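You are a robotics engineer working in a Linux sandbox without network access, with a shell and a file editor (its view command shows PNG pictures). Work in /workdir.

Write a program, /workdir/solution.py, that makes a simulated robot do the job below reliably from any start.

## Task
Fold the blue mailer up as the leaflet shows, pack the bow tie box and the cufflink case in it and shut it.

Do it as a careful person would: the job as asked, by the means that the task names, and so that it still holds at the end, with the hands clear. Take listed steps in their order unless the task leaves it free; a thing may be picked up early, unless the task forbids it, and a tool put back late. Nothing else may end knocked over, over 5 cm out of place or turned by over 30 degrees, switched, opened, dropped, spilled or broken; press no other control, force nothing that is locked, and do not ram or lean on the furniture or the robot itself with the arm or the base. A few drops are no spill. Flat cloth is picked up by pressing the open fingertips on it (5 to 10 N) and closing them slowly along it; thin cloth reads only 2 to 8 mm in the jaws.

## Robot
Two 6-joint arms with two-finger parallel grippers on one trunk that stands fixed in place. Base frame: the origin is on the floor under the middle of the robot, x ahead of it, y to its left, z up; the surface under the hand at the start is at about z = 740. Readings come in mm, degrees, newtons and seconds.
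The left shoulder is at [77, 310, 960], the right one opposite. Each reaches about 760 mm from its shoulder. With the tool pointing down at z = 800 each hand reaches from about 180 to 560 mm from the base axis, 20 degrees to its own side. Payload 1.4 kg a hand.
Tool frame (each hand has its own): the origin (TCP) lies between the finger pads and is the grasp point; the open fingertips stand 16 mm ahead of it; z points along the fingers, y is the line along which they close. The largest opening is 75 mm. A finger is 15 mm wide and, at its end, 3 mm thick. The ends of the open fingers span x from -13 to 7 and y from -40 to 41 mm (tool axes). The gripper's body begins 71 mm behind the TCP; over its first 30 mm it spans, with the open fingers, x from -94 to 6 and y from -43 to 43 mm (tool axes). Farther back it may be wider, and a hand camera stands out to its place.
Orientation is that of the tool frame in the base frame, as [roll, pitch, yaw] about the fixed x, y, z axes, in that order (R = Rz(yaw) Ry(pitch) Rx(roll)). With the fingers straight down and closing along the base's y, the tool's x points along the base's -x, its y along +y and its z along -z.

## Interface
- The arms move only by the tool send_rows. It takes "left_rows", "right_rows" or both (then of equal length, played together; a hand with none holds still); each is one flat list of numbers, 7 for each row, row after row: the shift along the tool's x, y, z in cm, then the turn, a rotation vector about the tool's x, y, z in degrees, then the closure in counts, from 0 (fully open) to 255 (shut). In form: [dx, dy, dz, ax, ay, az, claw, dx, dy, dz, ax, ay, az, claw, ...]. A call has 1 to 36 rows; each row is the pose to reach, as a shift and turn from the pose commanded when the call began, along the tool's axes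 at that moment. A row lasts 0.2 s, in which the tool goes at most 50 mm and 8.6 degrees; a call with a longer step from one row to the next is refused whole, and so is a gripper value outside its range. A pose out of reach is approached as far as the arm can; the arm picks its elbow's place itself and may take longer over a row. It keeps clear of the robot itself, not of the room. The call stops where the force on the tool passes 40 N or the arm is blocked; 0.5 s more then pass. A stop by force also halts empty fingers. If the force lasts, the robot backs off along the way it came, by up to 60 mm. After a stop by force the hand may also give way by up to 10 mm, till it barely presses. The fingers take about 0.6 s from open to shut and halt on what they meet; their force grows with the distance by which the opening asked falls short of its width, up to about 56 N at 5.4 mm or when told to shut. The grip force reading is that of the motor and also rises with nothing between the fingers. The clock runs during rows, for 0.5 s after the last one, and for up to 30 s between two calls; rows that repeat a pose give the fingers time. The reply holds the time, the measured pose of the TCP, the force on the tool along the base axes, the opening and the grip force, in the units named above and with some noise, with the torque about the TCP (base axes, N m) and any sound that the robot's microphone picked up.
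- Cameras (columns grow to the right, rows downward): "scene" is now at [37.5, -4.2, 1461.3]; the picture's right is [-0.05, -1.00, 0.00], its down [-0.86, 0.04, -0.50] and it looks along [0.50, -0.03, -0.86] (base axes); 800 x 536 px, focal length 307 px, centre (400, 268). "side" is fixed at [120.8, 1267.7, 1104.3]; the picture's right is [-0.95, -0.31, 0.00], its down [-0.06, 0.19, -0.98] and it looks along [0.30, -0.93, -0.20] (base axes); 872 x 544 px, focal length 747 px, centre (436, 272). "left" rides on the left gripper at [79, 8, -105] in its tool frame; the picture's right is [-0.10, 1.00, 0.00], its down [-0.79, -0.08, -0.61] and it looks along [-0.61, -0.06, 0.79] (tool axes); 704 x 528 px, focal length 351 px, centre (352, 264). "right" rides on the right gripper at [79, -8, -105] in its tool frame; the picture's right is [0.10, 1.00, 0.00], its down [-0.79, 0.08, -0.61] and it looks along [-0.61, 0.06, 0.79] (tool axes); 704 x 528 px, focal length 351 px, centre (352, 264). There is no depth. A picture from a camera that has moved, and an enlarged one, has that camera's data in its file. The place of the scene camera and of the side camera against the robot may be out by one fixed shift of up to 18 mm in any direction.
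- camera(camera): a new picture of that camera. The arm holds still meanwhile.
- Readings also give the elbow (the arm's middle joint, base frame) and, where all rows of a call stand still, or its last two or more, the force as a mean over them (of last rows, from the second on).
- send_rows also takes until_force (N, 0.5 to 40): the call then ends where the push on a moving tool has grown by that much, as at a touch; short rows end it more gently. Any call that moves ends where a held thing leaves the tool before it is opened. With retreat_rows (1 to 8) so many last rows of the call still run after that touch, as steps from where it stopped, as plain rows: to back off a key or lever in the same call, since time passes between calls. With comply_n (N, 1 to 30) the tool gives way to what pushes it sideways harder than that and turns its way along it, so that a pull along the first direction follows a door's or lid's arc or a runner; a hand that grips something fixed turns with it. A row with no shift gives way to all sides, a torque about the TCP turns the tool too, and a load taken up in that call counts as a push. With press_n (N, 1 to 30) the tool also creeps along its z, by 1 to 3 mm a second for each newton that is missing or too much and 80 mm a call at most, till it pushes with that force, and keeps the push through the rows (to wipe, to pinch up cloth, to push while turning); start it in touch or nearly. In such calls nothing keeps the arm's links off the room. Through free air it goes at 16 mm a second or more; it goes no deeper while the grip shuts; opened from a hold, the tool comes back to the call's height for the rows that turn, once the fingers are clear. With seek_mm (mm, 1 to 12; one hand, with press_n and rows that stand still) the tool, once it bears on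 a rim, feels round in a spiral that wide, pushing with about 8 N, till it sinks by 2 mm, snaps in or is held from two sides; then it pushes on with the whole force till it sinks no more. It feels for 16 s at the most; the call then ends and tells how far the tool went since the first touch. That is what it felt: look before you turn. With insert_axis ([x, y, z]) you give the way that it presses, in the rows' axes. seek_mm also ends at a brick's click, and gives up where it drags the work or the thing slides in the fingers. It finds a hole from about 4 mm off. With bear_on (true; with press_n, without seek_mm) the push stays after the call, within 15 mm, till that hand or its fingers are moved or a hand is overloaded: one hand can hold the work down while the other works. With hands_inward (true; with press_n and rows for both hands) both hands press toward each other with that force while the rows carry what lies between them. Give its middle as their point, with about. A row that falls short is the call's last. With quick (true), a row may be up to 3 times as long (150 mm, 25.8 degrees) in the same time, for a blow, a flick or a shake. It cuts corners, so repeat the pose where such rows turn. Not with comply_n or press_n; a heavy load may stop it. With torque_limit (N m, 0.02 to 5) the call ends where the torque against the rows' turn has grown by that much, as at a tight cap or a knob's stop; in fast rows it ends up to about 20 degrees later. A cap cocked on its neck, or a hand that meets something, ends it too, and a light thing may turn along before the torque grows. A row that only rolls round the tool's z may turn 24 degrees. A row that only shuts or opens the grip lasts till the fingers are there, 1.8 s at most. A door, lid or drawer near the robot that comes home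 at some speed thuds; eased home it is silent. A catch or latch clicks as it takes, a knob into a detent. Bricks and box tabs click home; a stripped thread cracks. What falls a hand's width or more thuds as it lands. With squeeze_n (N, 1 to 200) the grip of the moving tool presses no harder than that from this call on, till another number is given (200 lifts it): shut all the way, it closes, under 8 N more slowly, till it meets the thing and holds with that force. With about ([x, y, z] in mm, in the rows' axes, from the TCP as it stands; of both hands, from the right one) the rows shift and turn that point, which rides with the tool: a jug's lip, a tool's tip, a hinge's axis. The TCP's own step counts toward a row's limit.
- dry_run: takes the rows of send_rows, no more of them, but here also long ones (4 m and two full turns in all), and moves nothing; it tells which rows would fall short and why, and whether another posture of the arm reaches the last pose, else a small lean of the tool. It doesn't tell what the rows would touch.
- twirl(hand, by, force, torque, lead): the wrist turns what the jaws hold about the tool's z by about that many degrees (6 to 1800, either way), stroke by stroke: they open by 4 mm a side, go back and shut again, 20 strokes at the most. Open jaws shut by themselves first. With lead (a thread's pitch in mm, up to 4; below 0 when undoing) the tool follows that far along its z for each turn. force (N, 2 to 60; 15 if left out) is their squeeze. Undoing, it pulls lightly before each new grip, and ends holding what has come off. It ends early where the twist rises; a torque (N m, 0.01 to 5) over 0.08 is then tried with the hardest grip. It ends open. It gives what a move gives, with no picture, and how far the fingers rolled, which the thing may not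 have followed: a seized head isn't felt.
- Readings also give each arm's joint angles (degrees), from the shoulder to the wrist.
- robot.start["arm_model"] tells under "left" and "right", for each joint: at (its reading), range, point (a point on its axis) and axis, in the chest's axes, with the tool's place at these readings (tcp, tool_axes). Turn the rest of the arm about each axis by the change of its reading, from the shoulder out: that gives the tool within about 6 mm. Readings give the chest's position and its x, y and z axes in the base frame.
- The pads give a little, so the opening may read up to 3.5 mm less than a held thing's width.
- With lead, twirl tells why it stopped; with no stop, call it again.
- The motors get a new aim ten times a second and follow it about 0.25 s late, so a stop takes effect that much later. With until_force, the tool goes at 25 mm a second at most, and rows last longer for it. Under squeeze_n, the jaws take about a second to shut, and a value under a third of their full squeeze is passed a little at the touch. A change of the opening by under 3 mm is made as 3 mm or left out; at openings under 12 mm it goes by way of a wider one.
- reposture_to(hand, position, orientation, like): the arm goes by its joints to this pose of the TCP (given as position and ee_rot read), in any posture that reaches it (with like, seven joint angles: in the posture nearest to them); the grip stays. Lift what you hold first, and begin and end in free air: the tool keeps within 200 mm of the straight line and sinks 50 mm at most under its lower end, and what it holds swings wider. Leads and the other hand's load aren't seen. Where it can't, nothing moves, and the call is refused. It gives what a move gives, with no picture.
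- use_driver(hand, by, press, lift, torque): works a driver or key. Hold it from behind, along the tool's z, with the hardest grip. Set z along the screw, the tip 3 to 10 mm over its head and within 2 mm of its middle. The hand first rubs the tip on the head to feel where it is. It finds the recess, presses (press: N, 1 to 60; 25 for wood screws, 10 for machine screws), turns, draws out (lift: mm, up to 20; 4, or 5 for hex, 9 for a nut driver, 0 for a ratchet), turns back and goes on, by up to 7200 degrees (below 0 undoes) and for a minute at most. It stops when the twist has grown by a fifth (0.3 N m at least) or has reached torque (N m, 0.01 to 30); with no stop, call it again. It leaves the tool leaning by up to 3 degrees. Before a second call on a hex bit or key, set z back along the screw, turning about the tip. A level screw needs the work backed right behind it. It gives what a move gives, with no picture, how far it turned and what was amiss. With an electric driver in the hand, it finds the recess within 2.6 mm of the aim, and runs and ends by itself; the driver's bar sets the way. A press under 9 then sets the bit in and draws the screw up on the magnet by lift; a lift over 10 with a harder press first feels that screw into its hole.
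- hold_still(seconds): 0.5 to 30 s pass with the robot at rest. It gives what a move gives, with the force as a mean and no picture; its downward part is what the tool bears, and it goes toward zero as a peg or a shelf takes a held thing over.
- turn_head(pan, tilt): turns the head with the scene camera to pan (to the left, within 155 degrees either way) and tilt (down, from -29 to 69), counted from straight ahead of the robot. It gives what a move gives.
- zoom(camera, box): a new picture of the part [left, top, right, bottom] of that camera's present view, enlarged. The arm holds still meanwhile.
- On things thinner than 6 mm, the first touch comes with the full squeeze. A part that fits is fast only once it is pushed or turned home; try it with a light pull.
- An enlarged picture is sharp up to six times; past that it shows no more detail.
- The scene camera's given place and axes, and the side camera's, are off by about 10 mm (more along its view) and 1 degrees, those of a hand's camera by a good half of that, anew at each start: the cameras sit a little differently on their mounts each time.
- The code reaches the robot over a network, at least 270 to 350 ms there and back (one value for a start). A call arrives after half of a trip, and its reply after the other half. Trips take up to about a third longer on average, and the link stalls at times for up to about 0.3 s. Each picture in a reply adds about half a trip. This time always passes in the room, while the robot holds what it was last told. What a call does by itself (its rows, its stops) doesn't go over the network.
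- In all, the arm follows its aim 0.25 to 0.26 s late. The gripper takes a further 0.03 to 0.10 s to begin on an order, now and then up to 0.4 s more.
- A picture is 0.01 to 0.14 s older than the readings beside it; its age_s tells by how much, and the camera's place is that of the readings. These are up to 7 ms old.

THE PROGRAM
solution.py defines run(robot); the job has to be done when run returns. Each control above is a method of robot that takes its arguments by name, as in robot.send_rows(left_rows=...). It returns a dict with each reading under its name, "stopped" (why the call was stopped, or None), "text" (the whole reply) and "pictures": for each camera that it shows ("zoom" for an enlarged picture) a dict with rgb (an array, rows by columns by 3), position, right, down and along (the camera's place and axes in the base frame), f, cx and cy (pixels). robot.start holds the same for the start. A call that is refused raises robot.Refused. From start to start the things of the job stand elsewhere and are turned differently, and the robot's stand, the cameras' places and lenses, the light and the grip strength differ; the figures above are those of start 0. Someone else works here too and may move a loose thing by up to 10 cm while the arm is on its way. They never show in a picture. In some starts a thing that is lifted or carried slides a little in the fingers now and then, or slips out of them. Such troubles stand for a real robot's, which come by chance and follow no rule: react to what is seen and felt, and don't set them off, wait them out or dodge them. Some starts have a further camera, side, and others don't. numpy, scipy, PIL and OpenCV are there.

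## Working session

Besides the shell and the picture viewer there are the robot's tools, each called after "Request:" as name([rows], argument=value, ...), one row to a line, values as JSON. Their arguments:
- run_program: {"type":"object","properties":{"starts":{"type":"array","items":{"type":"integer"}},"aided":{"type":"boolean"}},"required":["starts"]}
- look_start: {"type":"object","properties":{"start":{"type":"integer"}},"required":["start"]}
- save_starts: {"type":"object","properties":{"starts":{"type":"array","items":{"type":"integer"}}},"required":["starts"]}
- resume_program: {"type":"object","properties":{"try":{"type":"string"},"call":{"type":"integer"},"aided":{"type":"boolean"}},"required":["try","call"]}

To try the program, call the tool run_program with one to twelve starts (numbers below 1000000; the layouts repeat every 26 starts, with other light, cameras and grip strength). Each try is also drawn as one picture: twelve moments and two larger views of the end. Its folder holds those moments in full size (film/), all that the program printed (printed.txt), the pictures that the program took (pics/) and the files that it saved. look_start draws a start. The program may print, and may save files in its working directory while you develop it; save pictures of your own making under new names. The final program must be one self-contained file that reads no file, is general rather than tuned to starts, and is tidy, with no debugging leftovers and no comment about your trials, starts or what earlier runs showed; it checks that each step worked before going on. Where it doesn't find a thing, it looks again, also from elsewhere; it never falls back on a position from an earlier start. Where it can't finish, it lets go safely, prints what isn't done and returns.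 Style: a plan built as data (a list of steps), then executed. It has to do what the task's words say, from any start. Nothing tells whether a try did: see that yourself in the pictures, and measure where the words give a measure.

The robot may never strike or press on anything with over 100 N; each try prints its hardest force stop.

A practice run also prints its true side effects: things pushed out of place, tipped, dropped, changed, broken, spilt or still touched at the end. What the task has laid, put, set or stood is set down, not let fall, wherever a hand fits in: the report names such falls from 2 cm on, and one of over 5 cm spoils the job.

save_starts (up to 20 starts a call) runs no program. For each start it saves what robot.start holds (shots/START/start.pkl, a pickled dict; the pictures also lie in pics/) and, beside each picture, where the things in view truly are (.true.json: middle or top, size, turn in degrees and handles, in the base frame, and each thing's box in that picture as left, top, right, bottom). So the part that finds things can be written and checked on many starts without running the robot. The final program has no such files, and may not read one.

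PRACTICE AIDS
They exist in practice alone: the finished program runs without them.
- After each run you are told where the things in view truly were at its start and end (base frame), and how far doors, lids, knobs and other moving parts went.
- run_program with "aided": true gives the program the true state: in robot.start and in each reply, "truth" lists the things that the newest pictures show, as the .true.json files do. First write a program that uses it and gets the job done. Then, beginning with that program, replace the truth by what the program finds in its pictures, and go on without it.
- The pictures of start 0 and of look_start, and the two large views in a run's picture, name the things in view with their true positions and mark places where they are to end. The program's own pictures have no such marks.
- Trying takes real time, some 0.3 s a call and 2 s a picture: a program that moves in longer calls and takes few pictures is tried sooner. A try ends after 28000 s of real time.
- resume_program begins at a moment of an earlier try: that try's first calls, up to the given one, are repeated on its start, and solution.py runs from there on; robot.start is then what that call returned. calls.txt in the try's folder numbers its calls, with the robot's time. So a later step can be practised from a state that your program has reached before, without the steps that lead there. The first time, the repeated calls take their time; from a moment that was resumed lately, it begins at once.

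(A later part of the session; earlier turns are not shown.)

View /workdir/view/ends.png

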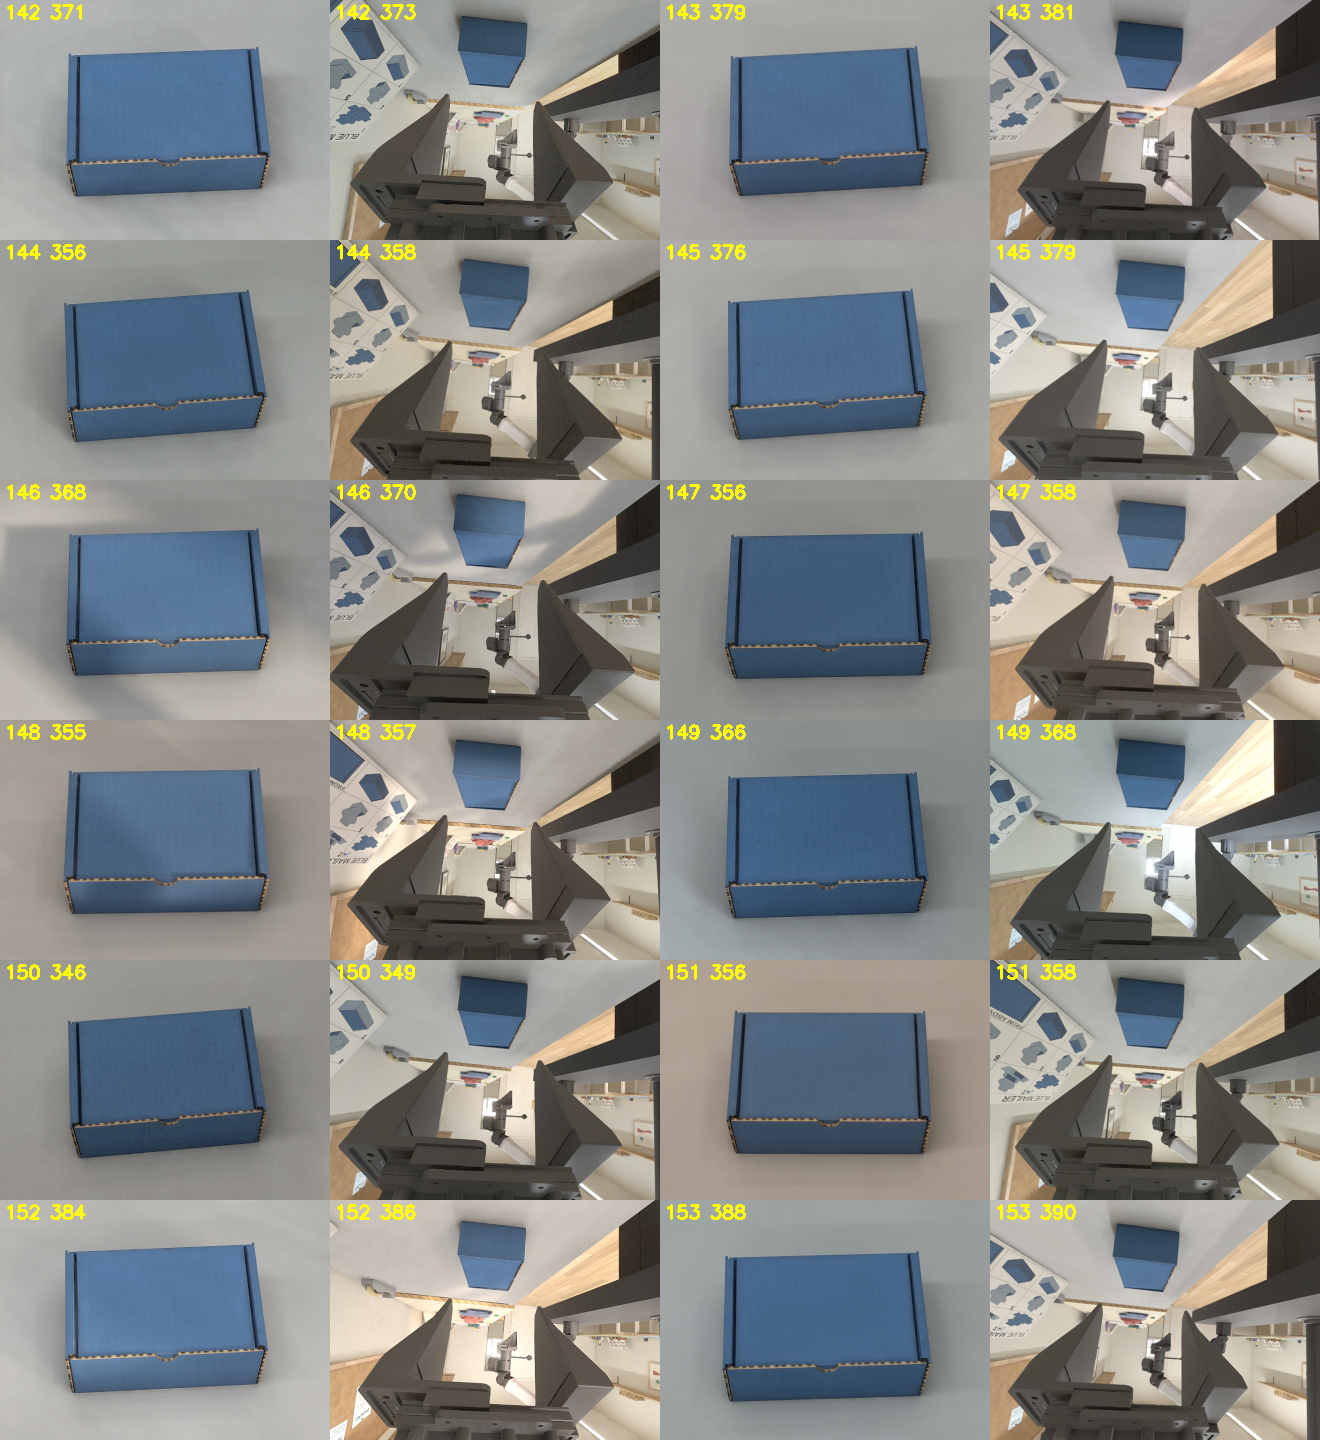

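```bash
cd /workdir && ls runs/076_start150/pics | grep png | tr '\n' ' '; echo; cat dev/pm.py; cat runs/076_start153/printed.txt; ls runs/076_start153/pics | grep png | head -40 | tr '\n' ' '
```

```text
000_left.png 000_right.png 000_scene.png 000_side.png 004_scene.png 005_zoom.png 007_zoom.png 010_left.png 012_left.png 015_left.png 017_left.png 020_left.png 022_left.png 025_zoom.png 028_right.png 030_right.png 033_right.png 035_right.png 038_right.png 040_right.png 043_zoom.png 044_zoom.png 045_zoom.png 046_zoom.png 047_zoom.png 050_right.png 063_zoom.png 064_zoom.png 065_zoom.png 069_zoom.png 076_zoom.png 079_zoom.png 086_zoom.png 090_zoom.png 096_zoom.png 100_zoom.png 106_zoom.png 110_zoom.png 120_zoom.png 124_zoom.png 134_zoom.png 138_zoom.png 144_zoom.png 147_zoom.png 153_zoom.png 157_zoom.png 161_zoom.png 168_zoom.png 175_zoom.png 178_zoom.png 183_zoom.png 190_zoom.png 197_zoom.png 200_zoom.png 205_zoom.png 210_zoom.png 230_zoom.png 233_zoom.png 237_zoom.png 254_zoom.png 255_zoom.png 256_zoom.png 258_left.png 271_zoom.png 272_zoom.png 273_zoom.png 274_zoom.png 275_zoom.png 277_right.png 289_zoom.png 290_zoom.png 291_zoom.png 294_zoom.png 308_zoom.png 310_right.png 314_zoom.png 326_zoom.png 328_right.png 333_zoom.png 346_zoom.png 349_right.png 
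"""pm.py RUNDIR FROM TO [cols]: montage of the program's own pictures"""
import sys,glob,cv2,numpy as np
d,a,b=sys.argv[1],int(sys.argv[2]),int(sys.argv[3]); c=int(sys.argv[4]) if len(sys.argv)>4 else 5
t=[]
for f in sorted(glob.glob(f'runs/{d}/pics/*.png')):
    n=f.split('/')[-1][:-4]
    if a<=int(n[:3])<=b:
        im=cv2.resize(cv2.imread(f),(1400//c,1000//c),interpolation=cv2.INTER_AREA); im=((im/255.)**.65*255).astype(np.uint8)
        cv2.putText(im,n,(4,18),0,.6,(0,255,255),2); t.append(im)
while len(t)%c: t.append(np.zeros_like(t[0]))
cv2.imwrite('view/s.png',np.vstack([np.hstack(t[i:i+c]) for i in range(0,len(t),c)]))
move the bow tie box out of the way: something is in the way of the fingers
The mailer is folded, packed and shut.
000_left.png 000_right.png 000_scene.png 000_side.png 005_scene.png 006_zoom.png 008_zoom.png 011_left.png 013_left.png 016_left.png 018_left.png 021_left.png 023_left.png 026_zoom.png 029_right.png 031_right.png 034_right.png 036_right.png 039_right.png 041_right.png 044_zoom.png 045_zoom.png 046_zoom.png 049_left.png 061_zoom.png 062_zoom.png 064_zoom.png 066_left.png 080_zoom.png 081_zoom.png 082_zoom.png 083_zoom.png 085_zoom.png 087_right.png 100_zoom.png 101_zoom.png 102_zoom.png 105_zoom.png 111_zoom.png 115_zoom.png 
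```

View /workdir/runs/076_start150/film.png

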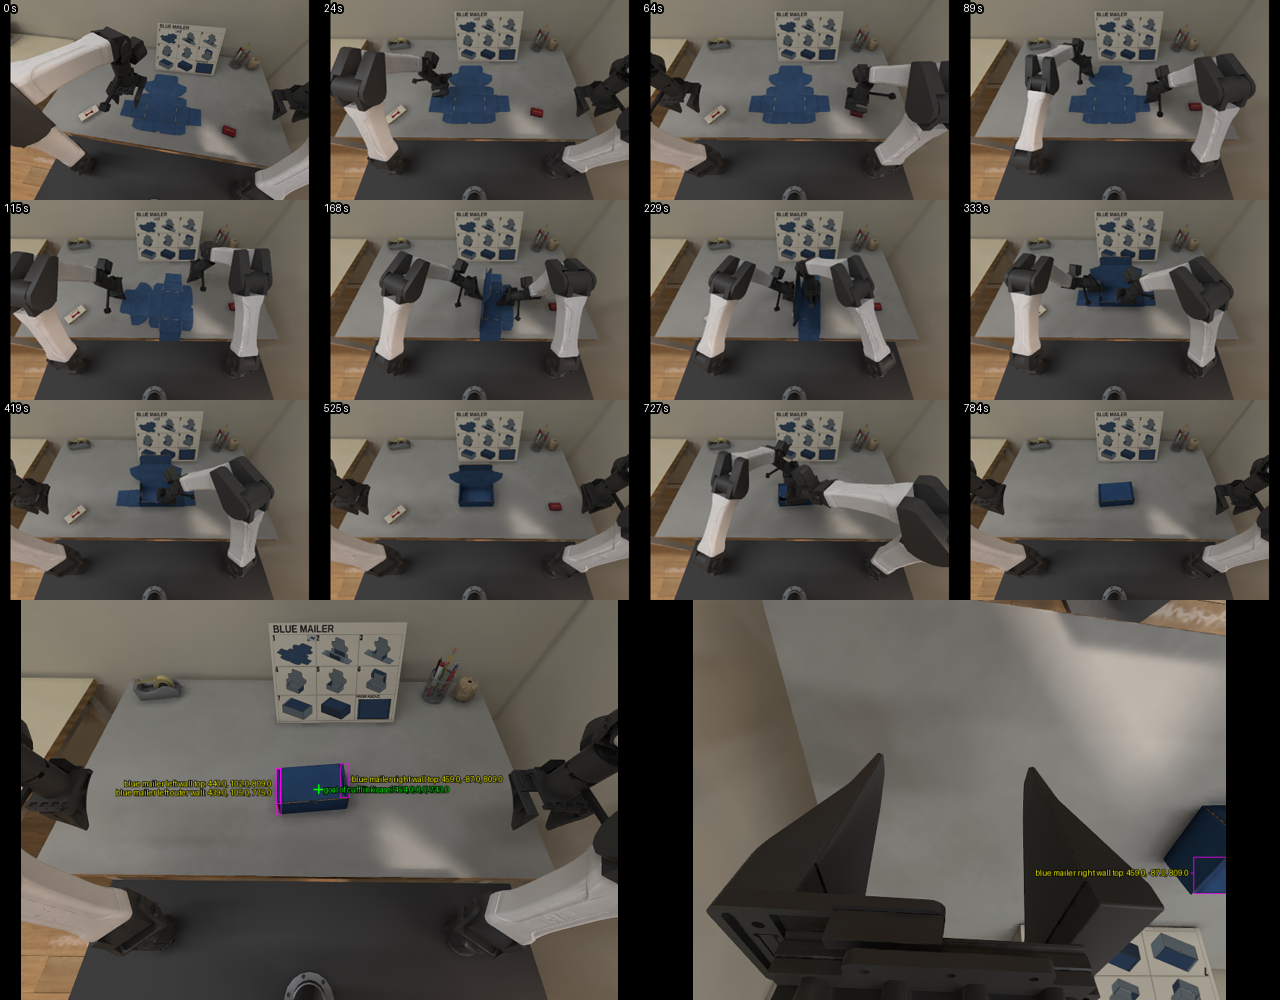

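```bash
cd /workdir && python3 dev/pm.py 076_start150 271 349 4 && cp view/s.png view/s150.png && python3 dev/pm.py 076_start153 44 102 5 && cp view/s.png view/s153.png; sed -n 44,82p runs/076_start153/calls.txt | cut -c1-220
```

```text
44 76.1 s send_rows
45 77.1 s reposture_to
46 78.4 s send_rows
47 79.4 s reposture_to
48 80.5 s send_rows
49 80.9 s zoom
50 81.8 s zoom
51 82.3 s zoom
52 86.5 s send_rows
53 86.8 s camera
54 88.8 s send_rows
55 90.4 s send_rows
56 92.5 s send_rows
57 99.3 s send_rows
58 100.6 s send_rows
59 102.5 s send_rows
60 103.9 s send_rows
61 105.6 s send_rows
62 109.2 s send_rows
63 109.6 s zoom
64 110.5 s zoom
65 111.0 s zoom
66 111.9 s zoom
67 112.4 s zoom
68 117.1 s send_rows
69 117.5 s camera
70 119.3 s send_rows
71 121.0 s send_rows
72 123.1 s send_rows
73 126.1 s send_rows
74 127.4 s send_rows
75 129.2 s send_rows
76 130.7 s send_rows
77 132.5 s send_rows
78 135.9 s send_rows
79 136.3 s zoom
80 137.2 s zoom
81 137.7 s zoom
82 138.6 s dry_run
```

View /workdir/view/s150.png

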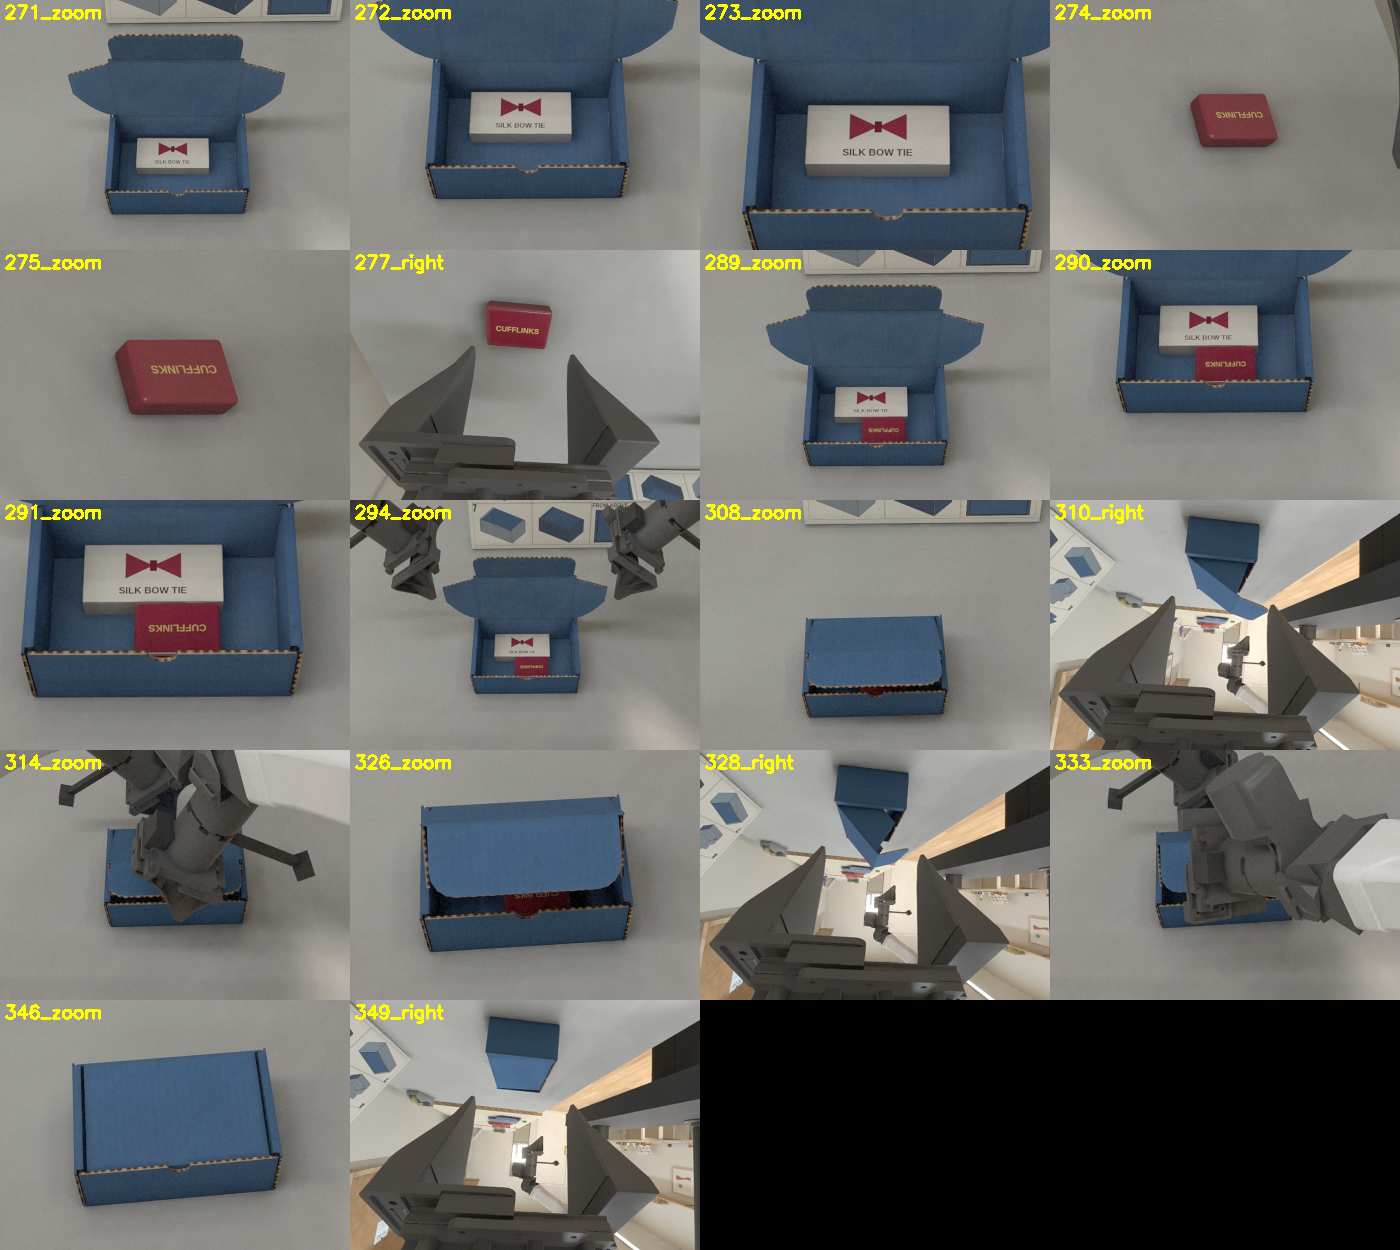

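View /workdir/view/s153.png

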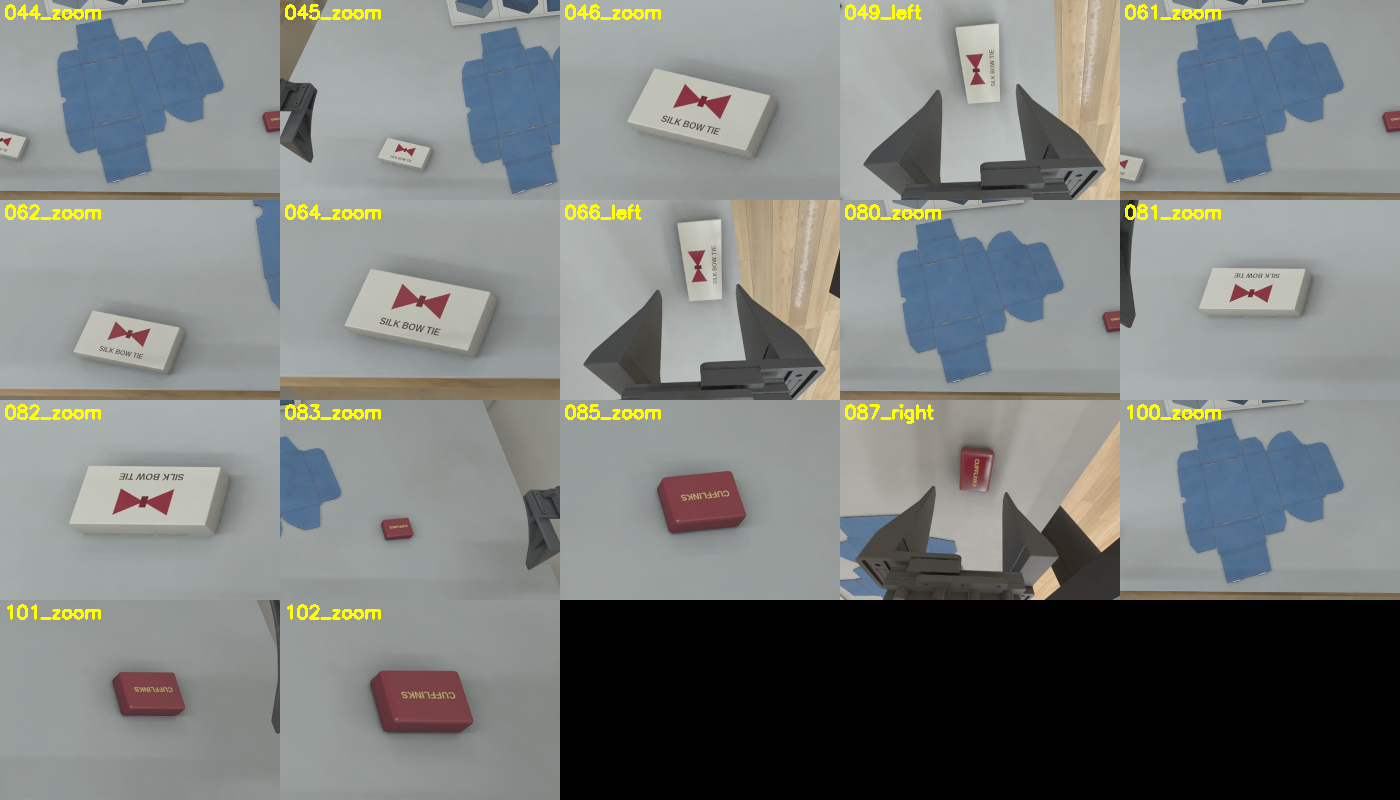

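```bash
cd /workdir && wc -l solution.py && python3 -m py_compile solution.py && echo compiles; grep -nE "truth|imwrite|imread|open\(|pickle|\.save\(|np\.load|DEBUG|debug|TODO|trial|earlier run|start [0-9]" solution.py; echo ---; grep -nE "^(import|from) |print\(" solution.py; echo ---; for s in $(seq 142 153); do echo "$s: $(tr '\n' '|' < runs/076_start$s/printed.txt)"; cmp -s runs/076_start$s/solution.py solution.py || echo DIFFERENT; done
```

```text
2057 solution.py
compiles
---
6:import contextlib
7:import functools
8:import itertools
9:import re
10:from collections import namedtuple
12:import cv2
13:import numpy as np
14:from scipy.ndimage import map_coordinates
15:from scipy.spatial.transform import Rotation
566:def footprint(item):
588:    points, tangents, outward = outline_points(footprint(item), 3)
589:    straight = np.linalg.norm(points[:, None, :2] - footprint(item), axis=2).min(1) > 6
1514:            depth = np.max(footprint(item) @ (way @ body.axes)[:2])
1952:        u, v, _ = self.mailer.local(body.world(np.pad(footprint(item), ((0, 0), (0, 1))))).T
2045:            print(f'{step.what}: {setback}')
2055:            print('Not done:', '; '.join(left.what for left in plan[index:]))
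2057:    print('The mailer is folded, packed and shut.')
---
142: The mailer is folded, packed and shut.|
143: bend up the front wall: a move was stopped in row 12 (right hand): the force on the tool passed its limit at 40 N (the readings are from after the stop); the commanded pose is now the measured one|The mailer is folded, packed and shut.|
144: The mailer is folded, packed and shut.|
145: The mailer is folded, packed and shut.|
146: The mailer is folded, packed and shut.|
147: The mailer is folded, packed and shut.|
148: The mailer is folded, packed and shut.|
149: The mailer is folded, packed and shut.|
150: The mailer is folded, packed and shut.|
151: The mailer is folded, packed and shut.|
152: The mailer is folded, packed and shut.|
153: move the bow tie box out of the way: something is in the way of the fingers|The mailer is folded, packed and shut.|
```

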